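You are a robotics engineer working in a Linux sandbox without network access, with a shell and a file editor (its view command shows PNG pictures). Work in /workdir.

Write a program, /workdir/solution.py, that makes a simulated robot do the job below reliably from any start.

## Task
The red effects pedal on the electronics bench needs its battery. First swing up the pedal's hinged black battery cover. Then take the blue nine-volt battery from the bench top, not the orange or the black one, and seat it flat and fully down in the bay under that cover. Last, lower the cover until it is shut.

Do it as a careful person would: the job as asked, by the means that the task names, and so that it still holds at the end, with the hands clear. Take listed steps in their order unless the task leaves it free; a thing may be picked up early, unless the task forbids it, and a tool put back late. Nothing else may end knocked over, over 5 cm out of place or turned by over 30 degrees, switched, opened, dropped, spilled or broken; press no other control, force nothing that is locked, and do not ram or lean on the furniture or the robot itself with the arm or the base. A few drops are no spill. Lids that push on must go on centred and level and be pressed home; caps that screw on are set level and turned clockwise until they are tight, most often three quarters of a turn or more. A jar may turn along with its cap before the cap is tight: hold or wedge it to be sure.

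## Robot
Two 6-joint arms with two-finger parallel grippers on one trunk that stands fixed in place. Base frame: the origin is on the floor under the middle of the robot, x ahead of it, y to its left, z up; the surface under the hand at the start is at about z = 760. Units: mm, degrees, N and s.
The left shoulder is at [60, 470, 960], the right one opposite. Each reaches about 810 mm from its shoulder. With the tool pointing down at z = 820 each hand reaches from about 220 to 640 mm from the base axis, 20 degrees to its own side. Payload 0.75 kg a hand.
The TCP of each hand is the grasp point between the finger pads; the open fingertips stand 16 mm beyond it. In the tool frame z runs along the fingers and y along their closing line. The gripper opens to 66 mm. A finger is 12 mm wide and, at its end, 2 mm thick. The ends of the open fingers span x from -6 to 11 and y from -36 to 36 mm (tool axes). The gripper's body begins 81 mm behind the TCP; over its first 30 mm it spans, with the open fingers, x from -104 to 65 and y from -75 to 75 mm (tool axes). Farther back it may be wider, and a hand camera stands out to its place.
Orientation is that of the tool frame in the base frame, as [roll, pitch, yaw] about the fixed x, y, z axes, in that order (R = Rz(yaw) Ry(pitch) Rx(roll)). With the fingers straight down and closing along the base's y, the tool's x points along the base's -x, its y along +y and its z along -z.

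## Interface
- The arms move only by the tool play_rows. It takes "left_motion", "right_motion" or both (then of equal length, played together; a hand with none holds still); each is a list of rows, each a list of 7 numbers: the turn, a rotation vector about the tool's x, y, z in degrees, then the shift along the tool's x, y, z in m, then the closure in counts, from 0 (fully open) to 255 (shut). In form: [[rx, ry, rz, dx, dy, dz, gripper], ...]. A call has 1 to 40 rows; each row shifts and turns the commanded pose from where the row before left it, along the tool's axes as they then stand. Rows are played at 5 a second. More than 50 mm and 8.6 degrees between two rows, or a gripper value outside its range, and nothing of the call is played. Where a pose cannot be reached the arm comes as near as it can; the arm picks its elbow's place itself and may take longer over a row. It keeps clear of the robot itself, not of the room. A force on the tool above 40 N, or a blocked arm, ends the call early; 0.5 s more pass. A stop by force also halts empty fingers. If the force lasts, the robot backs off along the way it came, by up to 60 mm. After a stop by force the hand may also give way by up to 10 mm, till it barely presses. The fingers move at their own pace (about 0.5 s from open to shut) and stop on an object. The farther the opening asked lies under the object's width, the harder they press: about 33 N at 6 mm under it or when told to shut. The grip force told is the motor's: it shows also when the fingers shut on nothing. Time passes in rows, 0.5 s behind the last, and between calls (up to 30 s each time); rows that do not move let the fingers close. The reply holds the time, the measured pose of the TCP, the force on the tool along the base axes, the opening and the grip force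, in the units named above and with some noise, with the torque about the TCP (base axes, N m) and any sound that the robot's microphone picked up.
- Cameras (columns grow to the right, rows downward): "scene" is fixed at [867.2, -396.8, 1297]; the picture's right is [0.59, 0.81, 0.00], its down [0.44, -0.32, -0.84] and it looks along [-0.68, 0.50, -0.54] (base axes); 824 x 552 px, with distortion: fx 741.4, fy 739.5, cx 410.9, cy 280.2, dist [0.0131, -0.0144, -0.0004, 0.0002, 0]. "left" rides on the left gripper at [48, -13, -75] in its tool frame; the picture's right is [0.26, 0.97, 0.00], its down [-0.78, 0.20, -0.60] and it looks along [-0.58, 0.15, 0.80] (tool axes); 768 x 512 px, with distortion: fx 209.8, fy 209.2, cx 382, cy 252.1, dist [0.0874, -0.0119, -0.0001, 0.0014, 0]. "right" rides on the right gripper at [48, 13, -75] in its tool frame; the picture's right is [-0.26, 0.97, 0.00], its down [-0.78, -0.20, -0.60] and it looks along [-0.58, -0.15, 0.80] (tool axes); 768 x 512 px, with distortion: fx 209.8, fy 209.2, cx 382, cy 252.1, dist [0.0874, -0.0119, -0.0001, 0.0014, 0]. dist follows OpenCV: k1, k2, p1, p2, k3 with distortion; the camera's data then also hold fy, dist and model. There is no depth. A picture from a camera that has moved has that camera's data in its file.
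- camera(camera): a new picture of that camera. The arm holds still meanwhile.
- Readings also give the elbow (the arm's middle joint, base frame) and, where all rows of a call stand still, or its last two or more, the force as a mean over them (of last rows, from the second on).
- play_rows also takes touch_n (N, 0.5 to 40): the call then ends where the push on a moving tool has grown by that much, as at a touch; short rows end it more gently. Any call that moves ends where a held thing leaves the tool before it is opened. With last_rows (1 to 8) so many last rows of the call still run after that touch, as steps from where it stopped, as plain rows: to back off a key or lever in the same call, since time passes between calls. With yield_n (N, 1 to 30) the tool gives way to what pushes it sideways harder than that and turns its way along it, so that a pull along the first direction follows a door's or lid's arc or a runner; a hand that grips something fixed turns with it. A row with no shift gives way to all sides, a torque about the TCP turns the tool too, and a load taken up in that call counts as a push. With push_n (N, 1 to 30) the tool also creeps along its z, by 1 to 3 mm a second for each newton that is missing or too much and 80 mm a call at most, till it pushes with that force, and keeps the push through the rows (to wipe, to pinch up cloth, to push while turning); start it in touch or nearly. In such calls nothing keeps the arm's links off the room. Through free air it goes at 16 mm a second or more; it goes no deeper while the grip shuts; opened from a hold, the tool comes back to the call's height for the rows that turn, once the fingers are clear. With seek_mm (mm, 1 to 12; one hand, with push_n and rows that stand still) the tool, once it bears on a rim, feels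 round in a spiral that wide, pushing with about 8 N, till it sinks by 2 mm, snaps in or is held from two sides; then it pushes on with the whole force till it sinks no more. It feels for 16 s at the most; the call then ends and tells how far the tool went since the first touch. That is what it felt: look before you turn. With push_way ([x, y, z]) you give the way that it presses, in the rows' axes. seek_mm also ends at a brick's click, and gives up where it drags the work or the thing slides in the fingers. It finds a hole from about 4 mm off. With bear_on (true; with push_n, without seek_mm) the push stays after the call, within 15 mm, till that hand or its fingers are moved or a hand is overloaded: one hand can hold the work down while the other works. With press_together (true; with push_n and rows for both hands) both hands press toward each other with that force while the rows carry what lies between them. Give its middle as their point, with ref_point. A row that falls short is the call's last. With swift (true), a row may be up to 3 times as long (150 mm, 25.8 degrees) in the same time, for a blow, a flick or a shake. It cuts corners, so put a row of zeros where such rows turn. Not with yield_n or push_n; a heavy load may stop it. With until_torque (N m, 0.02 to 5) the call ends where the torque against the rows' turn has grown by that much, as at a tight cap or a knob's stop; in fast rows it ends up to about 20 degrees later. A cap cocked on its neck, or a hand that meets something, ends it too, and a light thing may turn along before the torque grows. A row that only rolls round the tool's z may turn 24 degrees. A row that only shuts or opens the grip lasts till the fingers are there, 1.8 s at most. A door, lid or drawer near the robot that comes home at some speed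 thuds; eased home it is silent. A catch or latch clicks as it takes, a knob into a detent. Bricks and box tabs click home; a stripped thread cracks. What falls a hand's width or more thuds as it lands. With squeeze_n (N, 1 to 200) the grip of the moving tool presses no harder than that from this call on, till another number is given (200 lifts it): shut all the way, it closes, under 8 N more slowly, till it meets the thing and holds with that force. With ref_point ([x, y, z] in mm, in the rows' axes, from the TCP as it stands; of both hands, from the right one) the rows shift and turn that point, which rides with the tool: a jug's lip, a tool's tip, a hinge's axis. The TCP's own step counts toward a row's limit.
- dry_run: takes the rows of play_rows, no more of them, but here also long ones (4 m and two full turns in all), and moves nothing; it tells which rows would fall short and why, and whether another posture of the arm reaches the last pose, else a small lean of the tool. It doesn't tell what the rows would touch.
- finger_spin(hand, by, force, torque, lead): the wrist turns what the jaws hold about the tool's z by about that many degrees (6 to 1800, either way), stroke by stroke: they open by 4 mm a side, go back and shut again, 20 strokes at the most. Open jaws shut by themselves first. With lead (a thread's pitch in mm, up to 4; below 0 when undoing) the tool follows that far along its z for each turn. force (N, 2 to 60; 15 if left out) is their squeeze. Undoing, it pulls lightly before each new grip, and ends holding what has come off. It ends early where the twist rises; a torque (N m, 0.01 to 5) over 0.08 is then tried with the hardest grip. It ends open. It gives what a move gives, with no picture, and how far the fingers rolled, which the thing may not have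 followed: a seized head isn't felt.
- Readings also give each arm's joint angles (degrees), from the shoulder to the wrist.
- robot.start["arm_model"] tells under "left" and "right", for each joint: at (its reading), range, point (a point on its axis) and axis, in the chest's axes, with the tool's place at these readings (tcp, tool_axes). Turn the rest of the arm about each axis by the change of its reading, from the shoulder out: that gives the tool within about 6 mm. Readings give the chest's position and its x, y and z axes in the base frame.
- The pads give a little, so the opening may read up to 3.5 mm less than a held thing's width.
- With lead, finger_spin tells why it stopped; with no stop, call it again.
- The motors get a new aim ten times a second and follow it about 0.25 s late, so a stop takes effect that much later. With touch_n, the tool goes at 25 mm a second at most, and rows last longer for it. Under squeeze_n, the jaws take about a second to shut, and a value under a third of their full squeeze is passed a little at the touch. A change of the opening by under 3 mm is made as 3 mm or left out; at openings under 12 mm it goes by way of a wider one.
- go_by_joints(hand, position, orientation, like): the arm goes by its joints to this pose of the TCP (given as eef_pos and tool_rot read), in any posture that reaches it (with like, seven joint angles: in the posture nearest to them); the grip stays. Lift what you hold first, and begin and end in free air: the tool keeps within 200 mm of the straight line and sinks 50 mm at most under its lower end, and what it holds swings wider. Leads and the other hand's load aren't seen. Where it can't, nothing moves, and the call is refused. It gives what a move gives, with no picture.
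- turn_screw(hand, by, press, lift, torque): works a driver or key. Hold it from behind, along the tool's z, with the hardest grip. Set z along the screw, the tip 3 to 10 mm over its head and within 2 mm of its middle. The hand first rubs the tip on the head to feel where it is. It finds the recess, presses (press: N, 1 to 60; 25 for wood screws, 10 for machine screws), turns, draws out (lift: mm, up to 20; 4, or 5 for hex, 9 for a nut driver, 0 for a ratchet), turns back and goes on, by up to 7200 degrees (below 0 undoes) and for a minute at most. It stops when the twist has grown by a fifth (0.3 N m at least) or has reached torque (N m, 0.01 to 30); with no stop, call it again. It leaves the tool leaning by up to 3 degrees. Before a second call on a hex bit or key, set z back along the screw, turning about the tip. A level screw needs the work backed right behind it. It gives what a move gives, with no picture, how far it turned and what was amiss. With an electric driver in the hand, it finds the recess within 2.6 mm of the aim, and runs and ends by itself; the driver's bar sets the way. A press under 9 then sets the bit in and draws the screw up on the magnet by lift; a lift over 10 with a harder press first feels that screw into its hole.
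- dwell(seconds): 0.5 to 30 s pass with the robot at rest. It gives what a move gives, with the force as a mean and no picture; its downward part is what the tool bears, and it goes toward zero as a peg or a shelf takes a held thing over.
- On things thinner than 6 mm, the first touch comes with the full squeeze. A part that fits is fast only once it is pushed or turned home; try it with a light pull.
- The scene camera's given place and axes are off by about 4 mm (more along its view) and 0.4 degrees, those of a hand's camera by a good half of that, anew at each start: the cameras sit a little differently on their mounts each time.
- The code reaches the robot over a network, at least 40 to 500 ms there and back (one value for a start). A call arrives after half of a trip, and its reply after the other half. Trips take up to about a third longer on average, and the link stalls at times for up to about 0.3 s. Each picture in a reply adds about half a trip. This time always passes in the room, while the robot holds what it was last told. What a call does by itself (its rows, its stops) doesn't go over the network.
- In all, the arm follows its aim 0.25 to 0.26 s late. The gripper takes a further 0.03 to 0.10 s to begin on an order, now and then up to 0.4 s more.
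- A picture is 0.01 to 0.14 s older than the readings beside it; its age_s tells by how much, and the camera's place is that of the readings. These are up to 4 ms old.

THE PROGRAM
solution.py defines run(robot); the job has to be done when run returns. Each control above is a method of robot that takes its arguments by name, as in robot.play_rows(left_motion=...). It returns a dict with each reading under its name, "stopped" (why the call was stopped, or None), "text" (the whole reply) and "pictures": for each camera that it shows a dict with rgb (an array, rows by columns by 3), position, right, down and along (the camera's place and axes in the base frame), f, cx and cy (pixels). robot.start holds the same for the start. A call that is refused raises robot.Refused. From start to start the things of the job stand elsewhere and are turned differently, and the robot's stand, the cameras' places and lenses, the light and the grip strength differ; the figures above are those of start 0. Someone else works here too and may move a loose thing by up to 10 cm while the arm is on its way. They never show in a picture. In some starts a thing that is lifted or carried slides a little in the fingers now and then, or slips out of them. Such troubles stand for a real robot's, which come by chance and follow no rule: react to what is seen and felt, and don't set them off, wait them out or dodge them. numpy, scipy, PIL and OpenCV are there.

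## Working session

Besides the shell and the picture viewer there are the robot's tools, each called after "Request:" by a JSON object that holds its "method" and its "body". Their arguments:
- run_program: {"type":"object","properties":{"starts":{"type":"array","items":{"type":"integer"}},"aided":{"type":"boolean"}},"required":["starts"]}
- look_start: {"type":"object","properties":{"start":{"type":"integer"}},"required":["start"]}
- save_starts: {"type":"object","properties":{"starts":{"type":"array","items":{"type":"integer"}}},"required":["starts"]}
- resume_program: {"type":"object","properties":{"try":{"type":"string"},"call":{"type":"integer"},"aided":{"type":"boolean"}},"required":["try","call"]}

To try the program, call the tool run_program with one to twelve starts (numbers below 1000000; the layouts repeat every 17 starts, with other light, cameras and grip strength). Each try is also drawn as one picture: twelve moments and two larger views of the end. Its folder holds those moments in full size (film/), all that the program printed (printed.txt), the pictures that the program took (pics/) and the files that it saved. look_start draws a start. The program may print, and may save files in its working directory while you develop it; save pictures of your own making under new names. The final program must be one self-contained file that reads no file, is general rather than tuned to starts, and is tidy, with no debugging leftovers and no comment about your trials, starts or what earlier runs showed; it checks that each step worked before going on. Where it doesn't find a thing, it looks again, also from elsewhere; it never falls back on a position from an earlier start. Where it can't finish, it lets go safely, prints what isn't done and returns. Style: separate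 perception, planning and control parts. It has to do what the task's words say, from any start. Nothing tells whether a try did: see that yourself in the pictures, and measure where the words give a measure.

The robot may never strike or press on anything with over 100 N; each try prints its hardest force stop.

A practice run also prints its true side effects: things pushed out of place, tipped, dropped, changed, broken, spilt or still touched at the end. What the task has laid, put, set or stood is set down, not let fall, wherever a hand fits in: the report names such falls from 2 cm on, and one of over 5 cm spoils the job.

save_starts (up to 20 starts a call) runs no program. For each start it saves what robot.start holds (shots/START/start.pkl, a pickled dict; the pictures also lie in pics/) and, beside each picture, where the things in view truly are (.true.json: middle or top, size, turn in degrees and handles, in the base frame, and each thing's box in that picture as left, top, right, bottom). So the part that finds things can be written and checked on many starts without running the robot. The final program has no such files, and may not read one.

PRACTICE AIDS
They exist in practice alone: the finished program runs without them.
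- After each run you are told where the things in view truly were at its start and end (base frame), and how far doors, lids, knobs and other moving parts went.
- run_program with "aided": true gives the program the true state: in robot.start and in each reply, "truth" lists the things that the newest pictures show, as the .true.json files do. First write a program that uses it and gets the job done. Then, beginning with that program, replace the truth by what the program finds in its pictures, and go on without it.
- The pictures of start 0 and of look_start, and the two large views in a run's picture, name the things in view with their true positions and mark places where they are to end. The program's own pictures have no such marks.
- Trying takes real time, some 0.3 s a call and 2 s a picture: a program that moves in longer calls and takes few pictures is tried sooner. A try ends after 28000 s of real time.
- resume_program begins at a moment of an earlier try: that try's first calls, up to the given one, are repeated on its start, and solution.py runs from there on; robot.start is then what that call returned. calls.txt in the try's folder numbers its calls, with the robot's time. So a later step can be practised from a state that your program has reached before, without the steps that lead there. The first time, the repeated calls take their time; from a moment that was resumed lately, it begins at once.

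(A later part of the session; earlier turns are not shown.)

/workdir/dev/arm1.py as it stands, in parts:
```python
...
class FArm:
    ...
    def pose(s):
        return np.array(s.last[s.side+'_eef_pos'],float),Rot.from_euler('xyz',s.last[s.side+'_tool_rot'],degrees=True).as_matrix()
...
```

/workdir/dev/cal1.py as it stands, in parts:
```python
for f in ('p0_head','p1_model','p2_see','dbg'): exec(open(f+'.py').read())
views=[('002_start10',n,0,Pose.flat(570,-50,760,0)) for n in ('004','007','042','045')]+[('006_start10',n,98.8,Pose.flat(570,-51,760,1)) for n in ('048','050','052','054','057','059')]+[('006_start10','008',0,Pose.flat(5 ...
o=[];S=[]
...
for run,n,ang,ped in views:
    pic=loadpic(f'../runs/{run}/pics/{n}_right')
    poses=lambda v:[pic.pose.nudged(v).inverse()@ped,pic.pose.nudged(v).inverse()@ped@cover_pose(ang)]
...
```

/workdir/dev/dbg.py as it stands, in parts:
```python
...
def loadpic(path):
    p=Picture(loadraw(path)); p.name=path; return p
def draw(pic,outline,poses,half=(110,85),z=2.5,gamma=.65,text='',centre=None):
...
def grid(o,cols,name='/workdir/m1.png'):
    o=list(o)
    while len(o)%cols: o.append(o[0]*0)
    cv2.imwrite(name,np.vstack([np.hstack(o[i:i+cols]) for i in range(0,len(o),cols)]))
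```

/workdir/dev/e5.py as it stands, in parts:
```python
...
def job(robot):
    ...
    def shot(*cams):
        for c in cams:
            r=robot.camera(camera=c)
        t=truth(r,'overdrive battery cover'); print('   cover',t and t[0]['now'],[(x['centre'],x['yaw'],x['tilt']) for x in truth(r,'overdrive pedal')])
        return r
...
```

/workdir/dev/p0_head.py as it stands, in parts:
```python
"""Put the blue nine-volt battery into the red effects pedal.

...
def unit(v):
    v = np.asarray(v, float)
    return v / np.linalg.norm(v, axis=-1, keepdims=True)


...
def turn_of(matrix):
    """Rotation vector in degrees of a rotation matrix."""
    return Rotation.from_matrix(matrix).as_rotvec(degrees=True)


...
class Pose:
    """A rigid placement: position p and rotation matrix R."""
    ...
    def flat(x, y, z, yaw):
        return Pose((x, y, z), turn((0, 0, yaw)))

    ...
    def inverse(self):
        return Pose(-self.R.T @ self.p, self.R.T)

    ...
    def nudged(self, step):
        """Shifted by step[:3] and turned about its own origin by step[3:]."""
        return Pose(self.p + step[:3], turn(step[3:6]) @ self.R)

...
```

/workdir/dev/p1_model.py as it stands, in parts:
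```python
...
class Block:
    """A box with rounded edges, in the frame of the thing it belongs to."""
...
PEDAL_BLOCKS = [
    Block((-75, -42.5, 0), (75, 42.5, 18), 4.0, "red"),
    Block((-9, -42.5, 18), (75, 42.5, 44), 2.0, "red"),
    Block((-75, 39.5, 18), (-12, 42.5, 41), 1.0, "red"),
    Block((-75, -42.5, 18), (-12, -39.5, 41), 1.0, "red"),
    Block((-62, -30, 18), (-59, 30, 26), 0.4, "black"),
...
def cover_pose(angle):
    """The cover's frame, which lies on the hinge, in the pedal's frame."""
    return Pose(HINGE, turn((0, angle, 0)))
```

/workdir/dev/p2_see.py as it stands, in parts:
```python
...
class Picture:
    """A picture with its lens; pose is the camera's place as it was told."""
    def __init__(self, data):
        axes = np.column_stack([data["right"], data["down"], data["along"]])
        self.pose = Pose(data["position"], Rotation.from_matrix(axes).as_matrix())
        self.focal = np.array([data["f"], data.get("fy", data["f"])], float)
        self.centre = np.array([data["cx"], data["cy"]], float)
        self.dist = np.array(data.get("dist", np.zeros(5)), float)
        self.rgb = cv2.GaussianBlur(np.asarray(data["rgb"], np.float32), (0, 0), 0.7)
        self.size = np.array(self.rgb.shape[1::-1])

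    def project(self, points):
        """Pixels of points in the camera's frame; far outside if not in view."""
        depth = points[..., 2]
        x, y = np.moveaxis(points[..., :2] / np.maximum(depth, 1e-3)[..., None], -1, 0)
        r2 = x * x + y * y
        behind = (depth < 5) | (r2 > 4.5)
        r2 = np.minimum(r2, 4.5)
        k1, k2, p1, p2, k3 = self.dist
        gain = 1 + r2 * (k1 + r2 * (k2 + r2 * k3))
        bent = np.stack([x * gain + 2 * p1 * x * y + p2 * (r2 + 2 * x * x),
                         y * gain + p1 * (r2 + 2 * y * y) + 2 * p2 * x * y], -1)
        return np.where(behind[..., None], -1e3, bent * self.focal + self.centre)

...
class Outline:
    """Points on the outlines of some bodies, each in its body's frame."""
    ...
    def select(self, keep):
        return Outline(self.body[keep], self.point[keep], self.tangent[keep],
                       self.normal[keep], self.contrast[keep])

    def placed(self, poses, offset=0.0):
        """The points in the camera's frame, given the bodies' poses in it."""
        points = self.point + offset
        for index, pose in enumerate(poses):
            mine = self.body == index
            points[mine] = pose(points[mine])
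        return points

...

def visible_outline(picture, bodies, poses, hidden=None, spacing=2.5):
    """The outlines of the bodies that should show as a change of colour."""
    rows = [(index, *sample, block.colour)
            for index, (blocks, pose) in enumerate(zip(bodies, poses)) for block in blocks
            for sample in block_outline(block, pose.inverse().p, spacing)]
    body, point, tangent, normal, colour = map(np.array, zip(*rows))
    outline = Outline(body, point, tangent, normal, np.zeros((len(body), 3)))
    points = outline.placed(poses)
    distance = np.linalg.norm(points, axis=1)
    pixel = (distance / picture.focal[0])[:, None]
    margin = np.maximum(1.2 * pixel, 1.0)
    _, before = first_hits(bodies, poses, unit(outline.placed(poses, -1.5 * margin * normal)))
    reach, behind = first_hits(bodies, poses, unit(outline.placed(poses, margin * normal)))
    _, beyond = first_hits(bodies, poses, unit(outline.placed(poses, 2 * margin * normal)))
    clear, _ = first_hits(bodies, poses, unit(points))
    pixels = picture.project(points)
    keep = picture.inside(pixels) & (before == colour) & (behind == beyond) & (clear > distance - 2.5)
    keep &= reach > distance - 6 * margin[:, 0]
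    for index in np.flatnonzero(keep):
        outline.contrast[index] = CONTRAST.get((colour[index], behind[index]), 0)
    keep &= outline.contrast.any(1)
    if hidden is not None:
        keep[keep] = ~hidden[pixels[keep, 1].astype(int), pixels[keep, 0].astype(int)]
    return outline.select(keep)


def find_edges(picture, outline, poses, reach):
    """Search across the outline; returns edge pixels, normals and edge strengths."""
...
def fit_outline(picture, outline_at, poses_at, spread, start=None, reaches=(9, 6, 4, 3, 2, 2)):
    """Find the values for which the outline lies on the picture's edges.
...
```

View /workdir/m1.png

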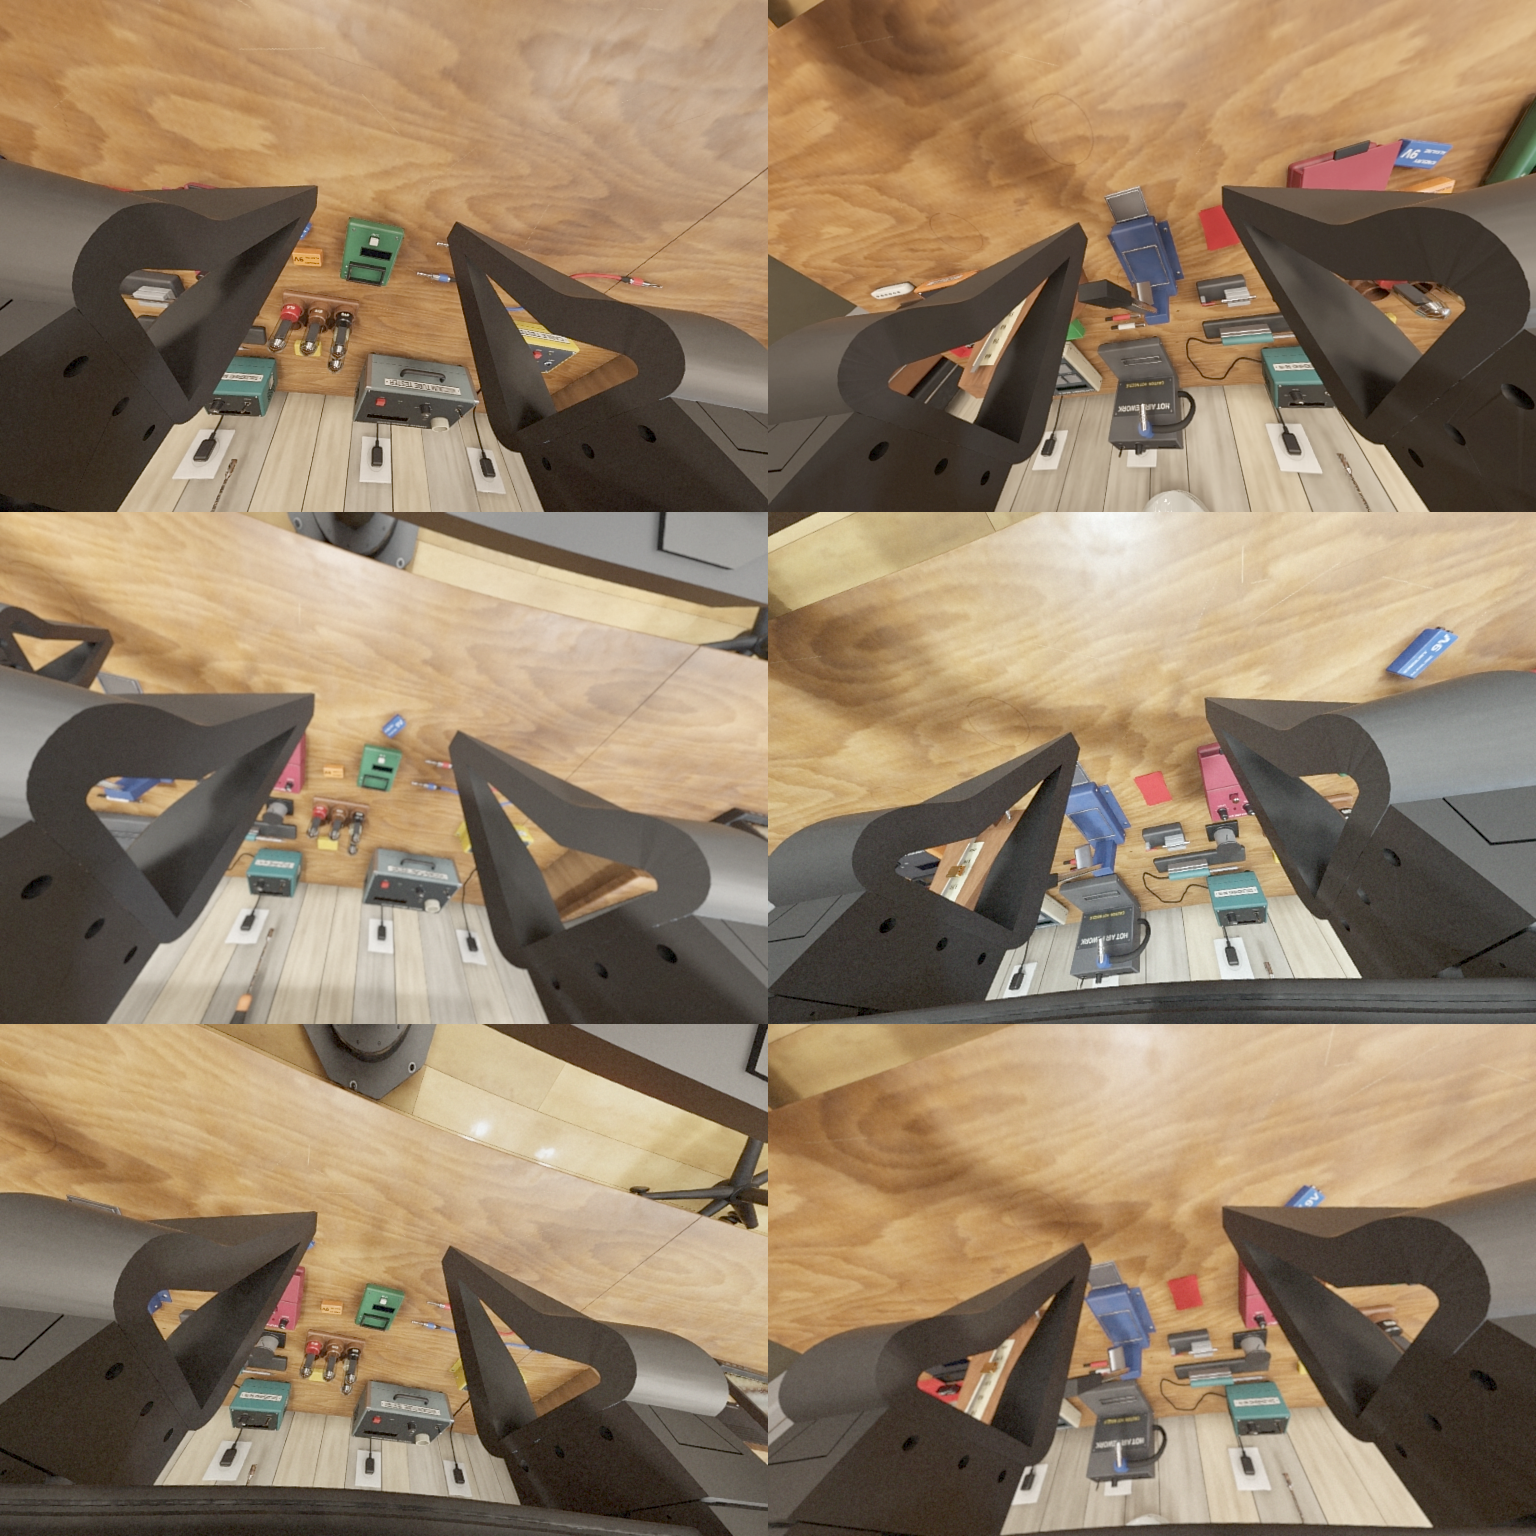

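```bash
cd /workdir/dev; cat > cal2.py <<'E'
for f in ('p0_head','p1_model','p2_see','dbg'): exec(open(f+'.py').read())
from scipy.optimize import least_squares
def fout(F,w):
    P=[];T=[];N=[]
    for sg in (-1,1):
        Q=F*[1,sg,1]+[0,sg*w/2,0]; c=Q.mean(0)
        for a,b,n in zip(Q[:-1],Q[1:],(20,6,24)):
            t=(np.arange(n)+.5)/n*.9+.05 if n>6 else np.linspace(.2,.8,n)
            P+=list(a+t[:,None]*(b-a)); T+=[unit(b-a)]*n; d=(a+b)/2-c; N+=[unit(d-unit(b-a)*(d@unit(b-a)))]*n
    return Outline(np.zeros(len(P),int),np.array(P),np.array(T),np.array(N),np.tile([-.6,-.3,0.],(len(P),1)))
def rd(st,side): return Pose(st[side+'_eef_pos'],Rotation.from_euler('xyz',st[side+'_tool_rot'],degrees=True).as_matrix())
V=[]
for s in range(17):
    st=pickle.load(open(f'../shots/{s}/start.pkl','rb'))
    for side in ('left','right'):
        pic=Picture(st['pictures'][side]); V.append([pic,rd(st,side).inverse()@pic.pose,np.zeros(6),s,side])
F=np.array([[19,12,-20],[10,2,16],[0,0,16],[-10,0,-40.]])
SP=[3,3,3,.3,.3,.3]
for it in range(5):
    obs=[]
    for v in V:
        pic,M=v[:2]; poses=lambda x:[M.nudged(x).inverse()]
        f=fit_outline(pic,lambda P:fout(F,66),poses,SP,reaches=(20,14,9,6,4,3,2) if it else (25,20,14,9,6)); v[2]=f.values; v.append(f.agreement)
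        obs.append(find_edges(pic,fout(F,66),poses(f.values),3 if it else 8))
    free=[0,1,3,4,5,6,7,8,9,10]
    def res(x):
        G=F.copy().ravel(); G[free]=x[:10]; o=fout(G.reshape(4,3),66); r=[]
        for i,(v,(e,n,s)) in enumerate(zip(V,obs)):
            d=x[10+6*i:16+6*i]; r+=[((v[0].project(v[1].nudged(d).inverse()(o.point))-e)*n).sum(1)*np.clip((s-3)/10,0,1),d/SP*.7]
        r.append((x[:10]-np.array([19,12,10,2,16,0,0,16,-10,0]))*.2)
        return np.concatenate(r)
    x=least_squares(res,np.r_[F.ravel()[free],np.concatenate([v[2] for v in V])],loss='cauchy',f_scale=1,max_nfev=8).x
    G=F.ravel().copy(); G[free]=x[:10]; F=G.reshape(4,3); print(F.tolist().__repr__()[:0],F.ravel(),np.mean([v[-1] for v in V]))
D=np.array([v[2] for v in V]); print(D[0::2].mean(0),D[1::2].mean(0),D.std(0)); print([round(v[-1],2) for v in V]); print(f.spread)
for k in (0,1): print(np.mean([v[1].p for v in V[k::2]],0),np.std([v[1].p for v in V[k::2]],0))
print(D[:8])
grid([draw(v[0],fout(F,66),[v[1].nudged(v[2]).inverse()],half=(240,150),z=1.3,centre=(384,290),text=str(v[3:5])) for v in V[:9]],3)
E
time python3 cal2.py
```

```text
 [ 19.26  11.42 -20.    10.95  -0.45  15.89   1.26  -0.71  14.94 -14.17   2.46 -40.  ] 0.7879411764705884
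 [ 17.58  12.18 -20.    10.32  -0.77  13.57   0.95  -1.26  12.44 -16.94   3.42 -40.  ] 0.9773529411764708
 [ 17.61  12.   -20.    10.39  -0.83  13.39   1.01  -1.3   12.28 -16.79   3.34 -40.  ] 0.9797058823529412
 [ 17.63  11.97 -20.    10.39  -0.83  13.4    1.01  -1.3   12.28 -16.78   3.34 -40.  ] 0.9805882352941175
 [ 17.62  11.98 -20.    10.39  -0.83  13.4    1.01  -1.3   12.28 -16.79   3.34 -40.  ] 0.9802941176470588
[ 0.45 -0.19 -1.02  0.08 -0.   -0.17] [-0.33  0.26  1.11 -0.1  -0.    0.11] [1.62 1.97 2.02 0.12 0.05 0.16]
[np.float64(1.0), np.float64(0.96), np.float64(0.99), np.float64(0.94), np.float64(0.99), np.float64(0.99), np.float64(0.99), np.float64(0.99), np.float64(0.93), np.float64(0.97), np.float64(0.99), np.float64(0.98), np.float64(1.0), np.float64(1.0), np.float64(0.98), np.float64(1.0), np.float64(0.98), np.float64(0.98), np.float64(0.98), np.float64(0.97), np.float64(0.98), np.float64(0.97), np.float64(1.0), np.float64(0.97), np.float64(0.98), np.float64(0.96), np.float64(0.99), np.float64(0.97), np.float64(1.0), np.float64(1.0), np.float64(0.97), np.float64(0.96), np.float64(0.98), np.float64(0.99)]
[0.29 0.4  0.41 0.21 0.24 0.16]
[ 47.69 -12.58 -74.8 ] [0.2  0.21 0.17]
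[ 47.88  12.47 -76.21] [0.61 0.61 0.23]
[[-0.01 -1.14 -1.54  0.24  0.02 -0.27]
 [-1.14 -1.21  2.65  0.02  0.01  0.13]
 [ 0.98  1.06 -2.67 -0.01 -0.03 -0.09]
 [ 0.87 -0.58  1.92  0.03  0.08  0.05]
 [ 1.61 -0.18 -0.69  0.1   0.12 -0.07]
 [-1.13  0.28  0.99 -0.18 -0.01  0.19]
 [-2.67 -0.02  0.51  0.1  -0.06 -0.22]
 [-0.44  5.15 -2.77 -0.29 -0.06  0.14]]
real	0m22.837s
user	0m28.700s
sys	0m0.378s
```

View /workdir/m1.png

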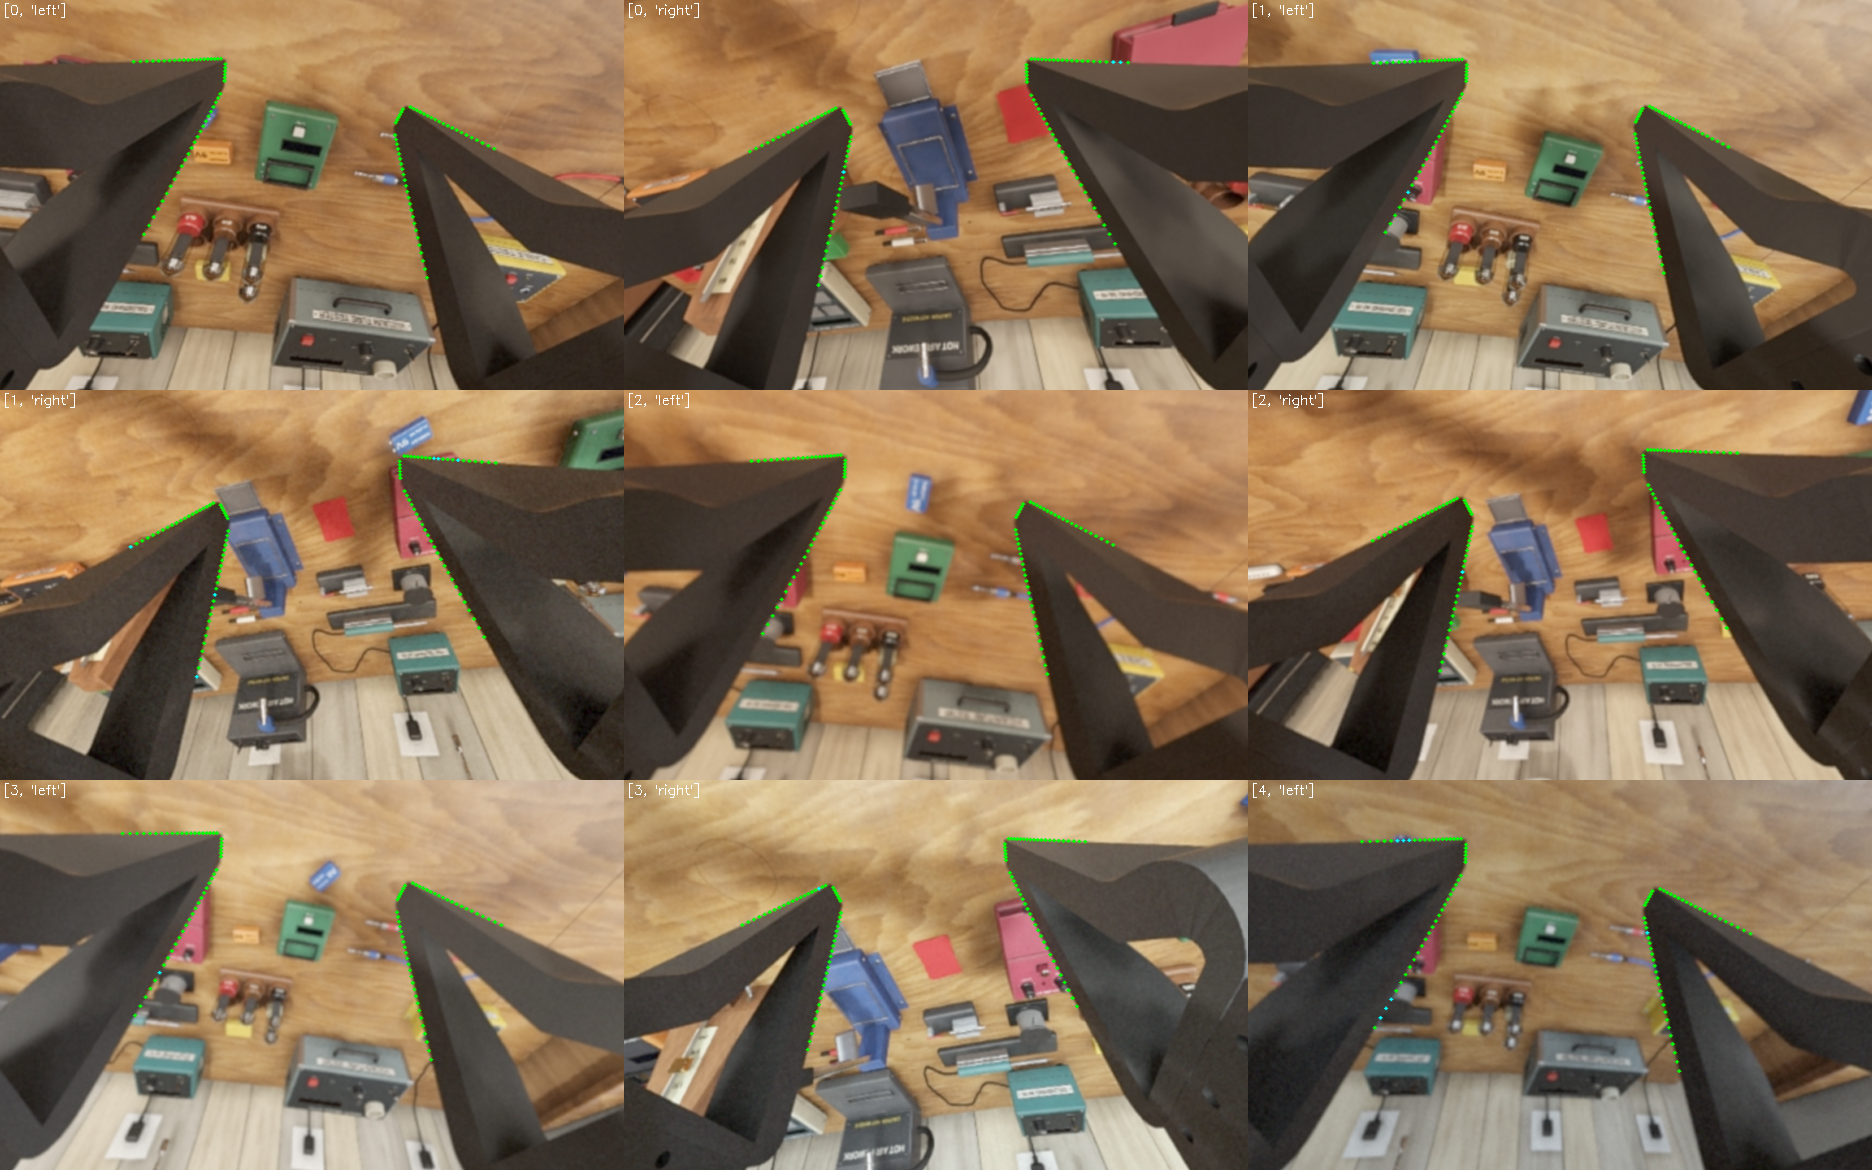

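```bash
cd /workdir/dev; sed -i 's/np.array(\[19,12,10,2,16,0,0,16,-10,0\]))\*.2)/np.array([19,12,10,0,16,0,0,16,-10,0]))*np.array([.1,.1,.1,.1,30,.1,.1,3,.1,.1]))/; s/V.append(\[pic,rd(st,side).inverse()@pic.pose,/M=rd(st,side).inverse()@pic.pose; M.p=np.array([48,13 if side=="right" else -13,-75.]); V.append([pic,M,/' cal2.py; python3 cal2.py | cut -c1-200 | sed -n '5,6p;8p'; cat > t.py <<'E'
for f in ('p0_head','p1_model','p2_see','dbg'): exec(open(f+'.py').read())
def rd(st,side): return Pose(st[side+'_eef_pos'],Rotation.from_euler('xyz',st[side+'_tool_rot'],degrees=True).as_matrix())
L=pickle.load(open('../runs/006_start10/log.pkl','rb')); d={l['tag']:l['r'] for l in L}
st=pickle.load(open(f'../shots/10/start.pkl','rb')); d['s']=st
for t,n in (('s','000'),('R pre','008'),('v1','048'),('v2','050'),('v3','052'),('v4','054'),('v5','057'),('v6','059')):
    M=rd(d[t],'right').inverse()@loadpic(f'../runs/006_start10/pics/{n}_right').pose; print(t,M.p,turn_of(M.R))
print(d['v1']['text'])
E
python3 t.py
```

```text
 [ 17.51  13.93 -20.     9.61   0.05  16.44  -0.03  -0.44  15.26 -18.74   4.41 -40.  ] 0.9805882352941178
[ 0.33 -0.13 -0.3   0.08  0.   -0.17] [-0.27  0.1   0.48 -0.09 -0.    0.11] [1.54 1.87 1.79 0.12 0.06 0.16]
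[0.29 0.4  0.41 0.21 0.24 0.16]
s [ 47.94  13.33 -76.59] [-25.56 -33.33 100.88]
R pre [ 46.96  13.87 -76.05] [-25.62 -33.3  100.85]
v1 [ 47.98  13.93 -76.69] [-25.49 -33.15 100.93]
v2 [ 47.71  13.4  -76.  ] [-25.72 -33.5  100.79]
v3 [ 47.27  12.75 -76.16] [-25.73 -33.36 100.66]
v4 [ 47.91  13.86 -76.92] [-25.41 -33.16 100.95]
v5 [ 46.77  13.45 -75.83] [-25.73 -33.24 100.83]
v6 [ 48.5   13.47 -76.73] [-25.38 -33.31 100.99]
time: 46.8
left_eef_pos: [425.3, 184.4, 1012.5]
left_tool_rot: [179.7, 21.5, 135.6]
left_contact_force: [8.6, -4.6, -2.9]
left_wrist_torque: [-0.27, -0.2, 0.01]
left_opening: 0.0
left_grasp_force: 17.7
left_joint angles: [37.0, 7.0, 0.0, 93.1, 2.8, 58.6, -8.4]
left_elbow: [136.0, 412.8, 1251.1]
right_eef_pos: [496.1, -49.6, 858.7]
right_tool_rot: [-179.8, 14.4, -179.3]
right_contact_force: [-18.3, -19.0, -0.8]
right_wrist_torque: [0.23, -0.26, 0.06]
right_opening: 65.5
right_grasp_force: 0.2
right_joint angles: [47.4, 52.4, 0.0, 45.9, -11.1, 72.1, 49.2]
right_elbow: [245.1, -268.0, 1096.0]
right joints allow a turn about the tool's z of: [120.0, -220.0]
chest position: [0.1, 0.1, 960.1]
chest axes: [[1.0, 0.0, 0.0], [0.0, 1.0, 0.0], [0.0, 0.0, 1.0]]
```

```bash
cd /workdir/dev; python3 - <<'E'
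s=open('p1_model.py').read()
s+='''# The edges that bound a finger as the hand's camera sees it, in the tool's
# frame, with y counted from the finger's pad.
FINGER_EDGE = np.array([[17.5, 13.9, -20], [9.6, 0.05, 16.4], [0, -0.45, 15.3], [-18.7, 4.4, -40]])
CAMERA_PLACE = {"left": (48.0, -13.0, -75.0), "right": (48.0, 13.0, -75.0)}


def finger_edges(opening):
    return [(FINGER_EDGE + (0, opening / 2, 0)) * (1, sign, 1) for sign in (-1, 1)]


'''
open('p1_model.py','w').write(s)
s=open('p2_see.py').read()
s=s.replace('''        self.size = np.array(self.rgb.shape[1::-1])
''','''        self.size = np.array(self.rgb.shape[1::-1])
        self.screens = []

    def add_screen(self, corners):
        """Note that the wedge behind this chain of corners is out of sight."""
        sides = unit(np.cross(corners[:-1], corners[1:]))
        self.screens.append(sides * np.sign(sides @ corners.mean(0))[:, None])

    def screened(self, points):
        hidden = np.zeros(len(points), bool)
        for sides in self.screens:
            hidden |= (unit(points) @ sides.T > -0.015).all(1)
        return hidden
''')
s=s.replace("poses, hidden=None, spacing","poses, spacing")
s=s.replace('''    keep &= reach > distance - 6 * margin[:, 0]
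''','''    keep &= (reach > distance - 6 * margin[:, 0]) & ~picture.screened(points)
''')
s=s.replace('''    keep &= outline.contrast.any(1)
    if hidden is not None:
        keep[keep] = ~hidden[pixels[keep, 1].astype(int), pixels[keep, 0].astype(int)]
    return outline.select(keep)
''','''    return outline.select(keep & outline.contrast.any(1))
''')
s+='''def finger_outline(opening):
    rows = []
    for corners in finger_edges(opening):
        for start, end, count in zip(corners[:-1], corners[1:], (20, 6, 24)):
            tangent, away = unit(end - start), (start + end) / 2 - corners.mean(0)
            normal = unit(away - tangent * (away @ tangent))
            rows += [(0, start + share * (end - start), tangent, normal, (-0.6, -0.3, 0.0))
                     for share in np.linspace(0, 1, count + 2)[1:-1]]
    return Outline(*map(np.array, zip(*rows)))


def find_mount(picture, told, opening):
    """The camera's true pose on the hand, from where it sees the fingers."""
    outline = finger_outline(opening)
    fit = fit_outline(picture, lambda poses: outline, lambda values: [told.nudged(values).inverse()],
                      (3, 3, 3, 0.3, 0.3, 0.3), reaches=(22, 14, 9, 6, 4, 3, 2))
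    return told.nudged(fit.values), fit.agreement


'''
open('p2_see.py','w').write(s)
E
cat > cal3.py <<'E'
for f in ('p0_head','p1_model','p2_see','dbg'): exec(open(f+'.py').read())
from scipy.optimize import least_squares
def rd(st,side): return Pose(st[side+'_eef_pos'],Rotation.from_euler('xyz',st[side+'_tool_rot'],degrees=True).as_matrix())
st=pickle.load(open(f'../shots/10/start.pkl','rb')); pic=Picture(st['pictures']['right']); told=rd(st,'right').inverse()@pic.pose
mount,ag=find_mount(pic,Pose(CAMERA_PLACE['right'],told.R),66); print(mount.p,told.p,ag)
views=[('002_start10',n,0,66) for n in ('004','007','042','045')]+[('006_start10',n,98.8,66) for n in ('048','050','052','054','057','059')]+[('006_start10','008',0,48),('005_start10','009',0,48),('006_start10','043',98.8,48)]
D=dict(front=-75,r=4,base=18,hw=42.5,wall_in=38.5,wall_top=39,wall_x0=-73,wall_x1=-12,bx0=-62,bx1=-24,by=30,bw=3,bh=26,cl=-66,c0=-1.5,c1=1,cw=42.5,t0=-76.5,t1=-66,tw=15,tz0=-3,tz1=1,rear=-9,top=44,back=75,ang=98.8)
SIG=dict(hw=.05,base=.3,front=.3,back=.3,top=.2,ang=.1,rear=.1,wall_x1=.5)
def blocks(d):
    g=type('o',(),d)
    return [[Block((g.front,-g.hw,0),(g.back,g.hw,g.base),g.r,'red'),Block((g.rear,-g.hw,18),(g.back,g.hw,g.top),2.,'red'),
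      Block((g.wall_x0,g.wall_in,18),(g.wall_x1,g.hw,g.wall_top),1.5,'red'),Block((g.wall_x0,-g.hw,18),(g.wall_x1,-g.wall_in,g.wall_top),1.5,'red'),
      Block((g.bx0,-g.by,g.base),(g.bx0+g.bw,g.by,g.bh),.4,'black'),Block((g.bx1-g.bw,-g.by,g.base),(g.bx1,g.by,g.bh),.4,'black'),
      Block((g.bx0,g.by-g.bw,g.base),(g.bx1,g.by,g.bh),.4,'black'),Block((g.bx0,-g.by,g.base),(g.bx1,-g.by+g.bw,g.bh),.4,'black')]+PEDAL_BLOCKS[8:],
      [Block((g.cl,-g.cw,g.c0),(0,g.cw,g.c1),.6,'red'),Block((g.t0,-g.tw,g.tz0),(g.t1,g.tw,g.tz1),1.,'black')]]
V=[]
for run,n,ang,w in views:
    pic=loadpic(f'../runs/{run}/pics/{n}_right'); pic.pose=pic.pose@told.inverse()@mount
    for c in finger_edges(w): pic.add_screen(mount.inverse()(c))
    V.append([pic,Pose.flat(570,-51,760,1) if ang else Pose.flat(570,-50,760,0),ang,np.zeros(6),n])
K=list(D); D0=dict(D)
def PO(v,x,d): c=v[0].pose.nudged(x).inverse()@v[1]; return [c,c@cover_pose(d['ang'] if v[2] else 0)]
for it in range(5):
    B=blocks(D); obs=[]; ag=[]
    for v in V:
        f=fit_outline(v[0],lambda P:visible_outline(v[0],B,P),lambda x:PO(v,x,D),[4,4,4,2,2,2],start=v[3] if it else None,reaches=(9,6,4,3) if not it else (4,3,2)); v[3]=f.values; ag.append(f.agreement)
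        o=visible_outline(v[0],B,PO(v,v[3],D)); bi=[];fr=[]
        for b,p,n in zip(o.body,o.point,o.normal):
            for k,bl in enumerate(B[b]):
                t=(p-bl.radius*n-np.add(bl.low,bl.radius))/(np.subtract(bl.high,bl.low)-2*bl.radius)
                if ((np.abs(t)<1e-6)|(np.abs(t-1)<1e-6)).sum()==2 and (t>-1e-6).all() and (t<1+1e-6).all(): break
            bi.append(k+b*len(B[0])); fr.append(t)
        obs.append((o,np.array(bi),np.array(fr),*find_edges(v[0],o,PO(v,v[3],D),5 if it<2 else 3)))
    print(np.array(ag))
    def res(x):
        d=dict(zip(K,x)); Bs=sum(blocks(d),[]); lo=np.array([b.low for b in Bs],float); hi=np.array([b.high for b in Bs],float); ra=np.array([b.radius for b in Bs])[:,None]; r=[]
        for i,(v,(o,bi,fr,e,n,s)) in enumerate(zip(V,obs)):
            y=x[len(K)+6*i:][:6]; o.point=lo[bi]+ra[bi]+fr*(hi-lo-2*ra)[bi]+ra[bi]*o.normal
            r+=[((v[0].project(o.placed(PO(v,y,d)))-e)*n).sum(1)*np.clip((s-2.5)/8,0,1),y/[4,4,4,2,2,2]*.7]
        return np.concatenate(r+[np.array([(d[k]-D0[k])/SIG.get(k,3)*(5 if k in SIG else 1) for k in K])])
    x=least_squares(res,np.r_[[D[k] for k in K],np.concatenate([v[3] for v in V])],loss='soft_l1' if it<2 else 'cauchy',f_scale=.7,max_nfev=15).x
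    D=dict(zip(K,x))
    for i,v in enumerate(V): v[3]=x[len(K)+6*i:][:6]
print({k:round(float(v),1) for k,v in D.items()})
B=blocks(D)
for v in V: print(v[4],v[3])
grid([draw(v[0],visible_outline(v[0],B,PO(v,v[3],D)),PO(v,v[3],D),half=(110,90),z=2,text=v[4]) for v in V[:12]],4)
E
time python3 cal3.py
```

```text
[ 47.94  14.16 -75.17] [ 47.94  13.33 -76.59] 0.98
[0.96 0.88 0.88 0.93 0.55 0.44 0.65 0.68 0.75 0.7  0.64 0.8  0.67]
[0.99 0.98 0.98 0.91 0.83 0.78 0.93 0.87 0.88 0.71 0.77 0.95 0.84]
[1.   0.98 0.98 0.93 0.83 0.77 0.93 0.87 0.86 0.72 0.8  0.95 0.8 ]
[1.   0.98 0.98 1.   0.84 0.76 0.91 0.87 0.89 0.72 0.79 0.94 0.84]
[1.   0.98 0.98 1.   0.84 0.77 0.9  0.87 0.89 0.71 0.79 0.94 0.84]
{'front': -75.0, 'r': 5.1, 'base': 17.0, 'hw': 42.5, 'wall_in': 38.5, 'wall_top': 38.2, 'wall_x0': -73.0, 'wall_x1': -12.0, 'bx0': -62.5, 'bx1': -22.7, 'by': 31.1, 'bw': 3.7, 'bh': 26.9, 'cl': -67.9, 'c0': -2.6, 'c1': 0.3, 'cw': 42.4, 't0': -77.9, 't1': -66.8, 'tw': 14.8, 'tz0': -3.5, 'tz1': 0.5, 'rear': -9.0, 'top': 44.0, 'back': 75.0, 'ang': 98.8}
004 [ 0.88 -0.36  1.3   0.15  0.38 -0.97]
007 [-0.09 -0.49  1.01  0.3   0.4  -1.23]
042 [-0.12 -1.06  1.23  0.37  0.44 -1.21]
045 [-0.19  0.57  0.4  -0.11  0.3  -1.05]
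048 [ 1.54 -1.22  1.08  0.37  0.65 -0.86]
050 [ 1.4  -1.26  0.99  0.54  0.76 -0.95]
052 [ 0.48 -2.    0.13  0.62  0.55 -1.09]
054 [ 1.99 -1.85  1.27  0.32  0.72 -0.79]
057 [-0.73 -2.47 -0.03  0.71  0.23 -0.92]
059 [ 0.09  9.69  2.49 -1.77  0.42 -2.37]
008 [-1.53 -0.89  0.19  0.53  0.26 -1.65]
009 [-0.03 -0.21  0.7   0.18  0.36 -1.39]
043 [-0.65 -2.72 -0.9   0.85  0.13 -0.85]
real	0m14.308s
user	0m18.079s
sys	0m0.164s
```

View /workdir/m1.png

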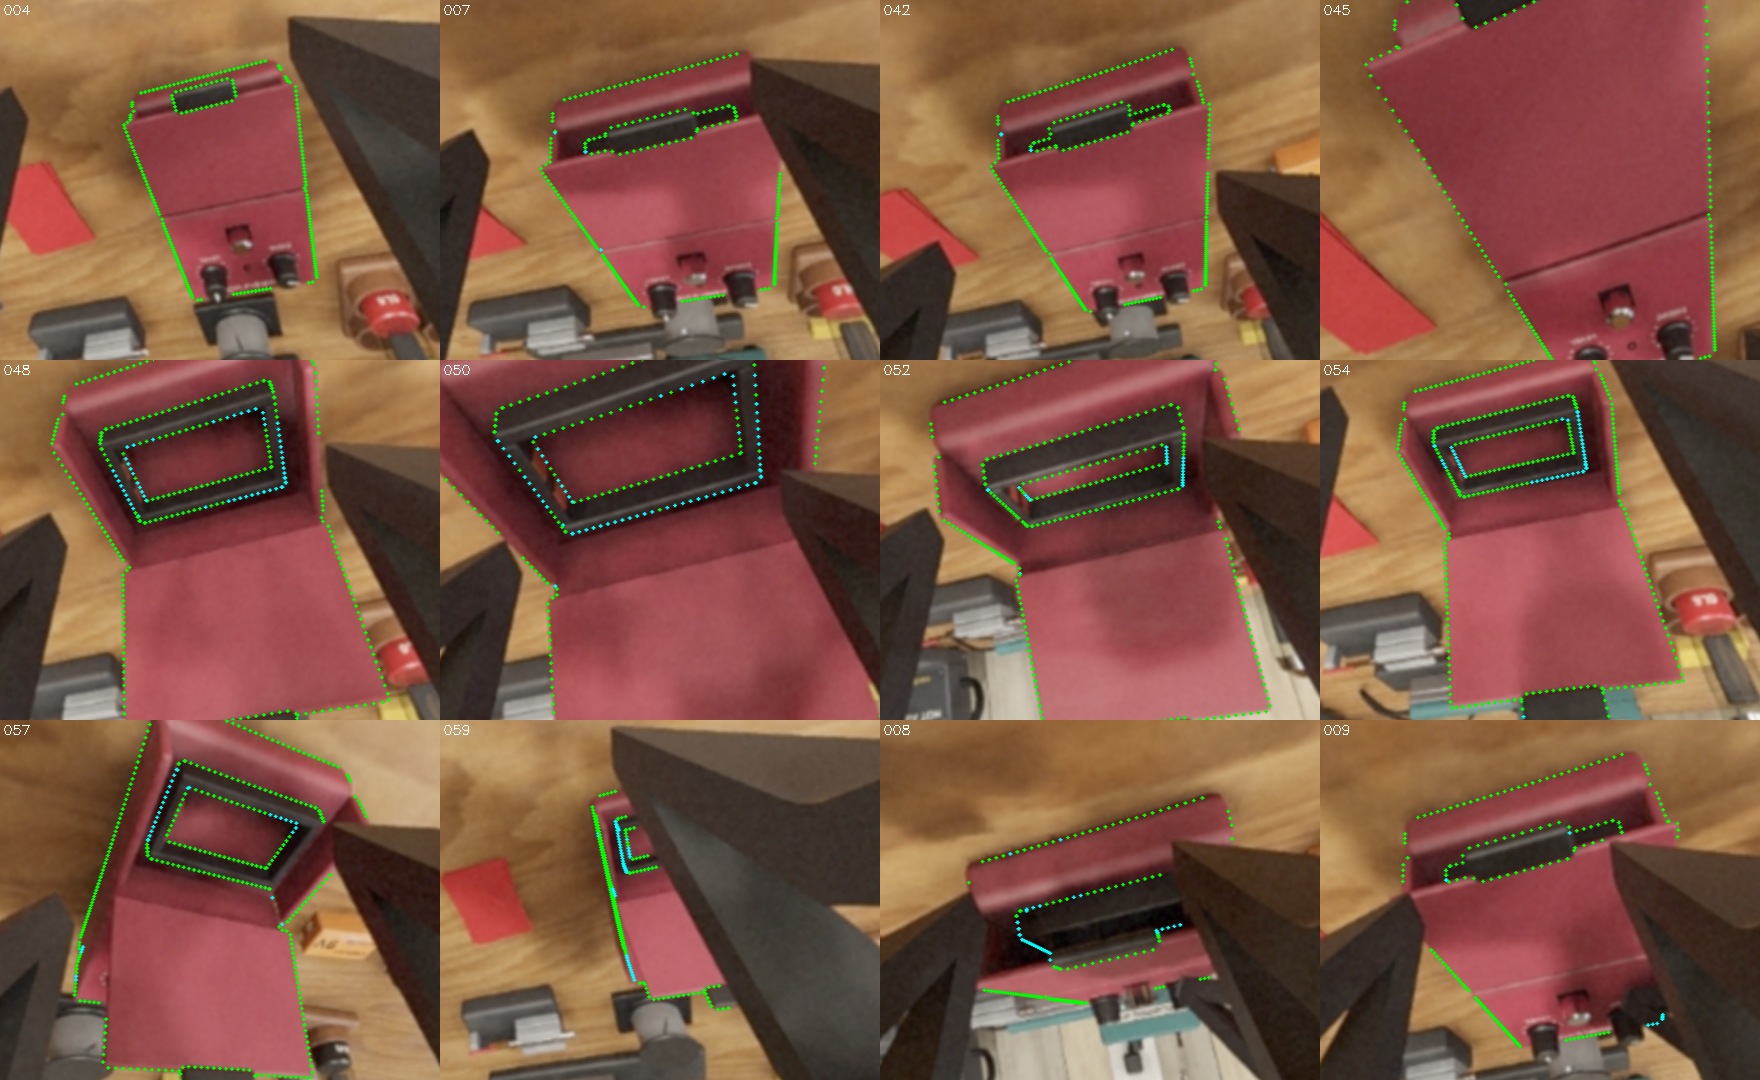

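```bash
cd /workdir/dev; sed -i 's/SIG=dict(hw=.05,base=.3,/SIG=dict(hw=.05,base=.02,/' cal3.py; python3 cal3.py | sed -n 5,19p; cat > t.py <<'E'
for f in ('p0_head','p1_model','p2_see','dbg'): exec(open(f+'.py').read())
o=[]
for s in range(17):
    st=pickle.load(open(f'../shots/{s}/start.pkl','rb'))
    T=json.load(open(glob.glob(f'../shots/{s}/pics/*scene.true.json')[0]))['things']
    ped=[t for t in T if t['name']=='overdrive pedal'][0]
    B=[t for t in T if t['name']=='nine-volt battery']
    print(s,ped['centre'][:2],[(b['centre'][:2],b['yaw']) for b in B],st['pictures']['scene']['position'],np.round(st['pictures']['scene']['f']))
    o.append(cv2.resize(st['pictures']['scene']['rgb'][:,:,::-1],(412,276),interpolation=cv2.INTER_AREA)); cv2.putText(o[-1],str(s),(3,20),0,.7,(255,255,255),2)
grid(o,4)
E
python3 t.py
```

```text
[1.   0.99 0.98 1.   0.84 0.76 0.92 0.87 0.89 0.71 0.8  0.94 0.83]
[1.   0.99 0.98 0.99 0.84 0.76 0.92 0.87 0.89 0.71 0.79 0.94 0.82]
{'front': -75.6, 'r': 6.6, 'base': 18.0, 'hw': 42.5, 'wall_in': 38.5, 'wall_top': 38.5, 'wall_x0': -73.1, 'wall_x1': -12.0, 'bx0': -63.2, 'bx1': -23.6, 'by': 30.9, 'bw': 3.8, 'bh': 27.6, 'cl': -68.0, 'c0': -2.5, 'c1': 0.3, 'cw': 42.4, 't0': -78.0, 't1': -66.9, 'tw': 14.8, 'tz0': -3.3, 'tz1': 0.7, 'rear': -9.0, 'top': 44.0, 'back': 75.0, 'ang': 98.8}
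004 [ 0.96 -0.31  1.54  0.13  0.43 -0.97]
007 [ 0.02 -0.67  1.15  0.37  0.43 -1.22]
042 [-0.06 -0.92  1.27  0.3   0.44 -1.2 ]
045 [ 0.05  0.1   0.93  0.08  0.46 -1.07]
048 [ 1.68 -1.24  1.54  0.34  0.81 -0.83]
050 [ 1.41 -1.28  1.33  0.51  0.89 -0.93]
052 [ 0.76 -2.18  0.79  0.64  0.7  -1.03]
054 [ 2.08 -1.76  1.52  0.29  0.76 -0.8 ]
057 [-0.37 -2.25  0.62  0.8   0.54 -1.02]
059 [ 0.06  9.27  3.01 -1.71  0.49 -2.33]
008 [-1.57 -1.01  0.68  0.77  0.33 -1.6 ]
009 [ 0.07 -0.26  0.74  0.2   0.36 -1.39]
0 [570.0, -50.0] [([526.0, 37.0], -115.0), ([585.0, 60.0], -82.0)] [ 867.2 -396.8 1297. ] 741.0
1 [570.0, -100.0] [([458.0, -113.0], -72.0), ([585.0, 10.0], -82.0)] [ 937.  -276.1 1298.4] 741.0
2 [570.0, -50.0] [([431.0, 139.0], 1.0), ([585.0, 60.0], -82.0)] [ 818.6   19.5 1480.9] 741.0
3 [570.0, 0.0] [([440.0, 220.0], 146.0), ([585.0, 110.0], -82.0)] [ 950.6  102.3 1355.8] 741.0
4 [570.0, -100.0] [([448.0, -92.0], 179.0), ([585.0, 10.0], -82.0)] [ 801.4 -545.1 1776.3] 741.0
5 [570.0, 0.0] [([458.0, 15.0], -73.0), ([585.0, 110.0], -82.0)] [ 707.7 -422.1 1365.4] 741.0
6 [570.0, -50.0] [([446.0, 28.0], 62.0), ([585.0, 60.0], -82.0)] [ 809.1 -172.5 1464.7] 721.0
7 [570.0, -100.0] [([416.0, -35.0], 127.0), ([585.0, 10.0], -82.0)] [ 725.6 -567.6 1288. ] 741.0
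8 [570.0, -50.0] [([428.0, 110.0], -47.0), ([585.0, 60.0], -82.0)] [ 851.6   -4.5 1456.9] 689.0
9 [620.0, 0.0] [([493.0, 30.0], 138.0), ([635.0, 110.0], -82.0)] [ 874.4   44.  1463.3] 741.0
10 [570.0, -50.0] [([419.0, 75.0], 129.0), ([585.0, 60.0], -82.0)] [ 812.2  434.4 1317.9] 741.0
11 [570.0, -100.0] [([411.0, 34.0], 163.0), ([585.0, 10.0], -82.0)] [ 769.1   69.1 1528.4] 741.0
12 [570.0, -100.0] [([427.0, 39.0], 42.0), ([585.0, 10.0], -82.0)] [ 870.1  -94.1 1428.2] 741.0
13 [570.0, -50.0] [([454.0, 26.0], -29.0), ([585.0, 60.0], -82.0)] [ 611.3 -375.1 1506. ] 741.0
14 [570.0, -100.0] [([402.0, -14.0], 157.0), ([585.0, 10.0], -82.0)] [ 897.4  133.2 1375.9] 741.0
15 [570.0, -100.0] [([463.0, 15.0], -40.0), ([585.0, 10.0], -82.0)] [ 651.6 -362.2 1505.2] 741.0
16 [570.0, -50.0] [([381.0, 110.0], -124.0), ([585.0, 60.0], -82.0)] [ 821.2 -206.1 1445.2] 660.0
```

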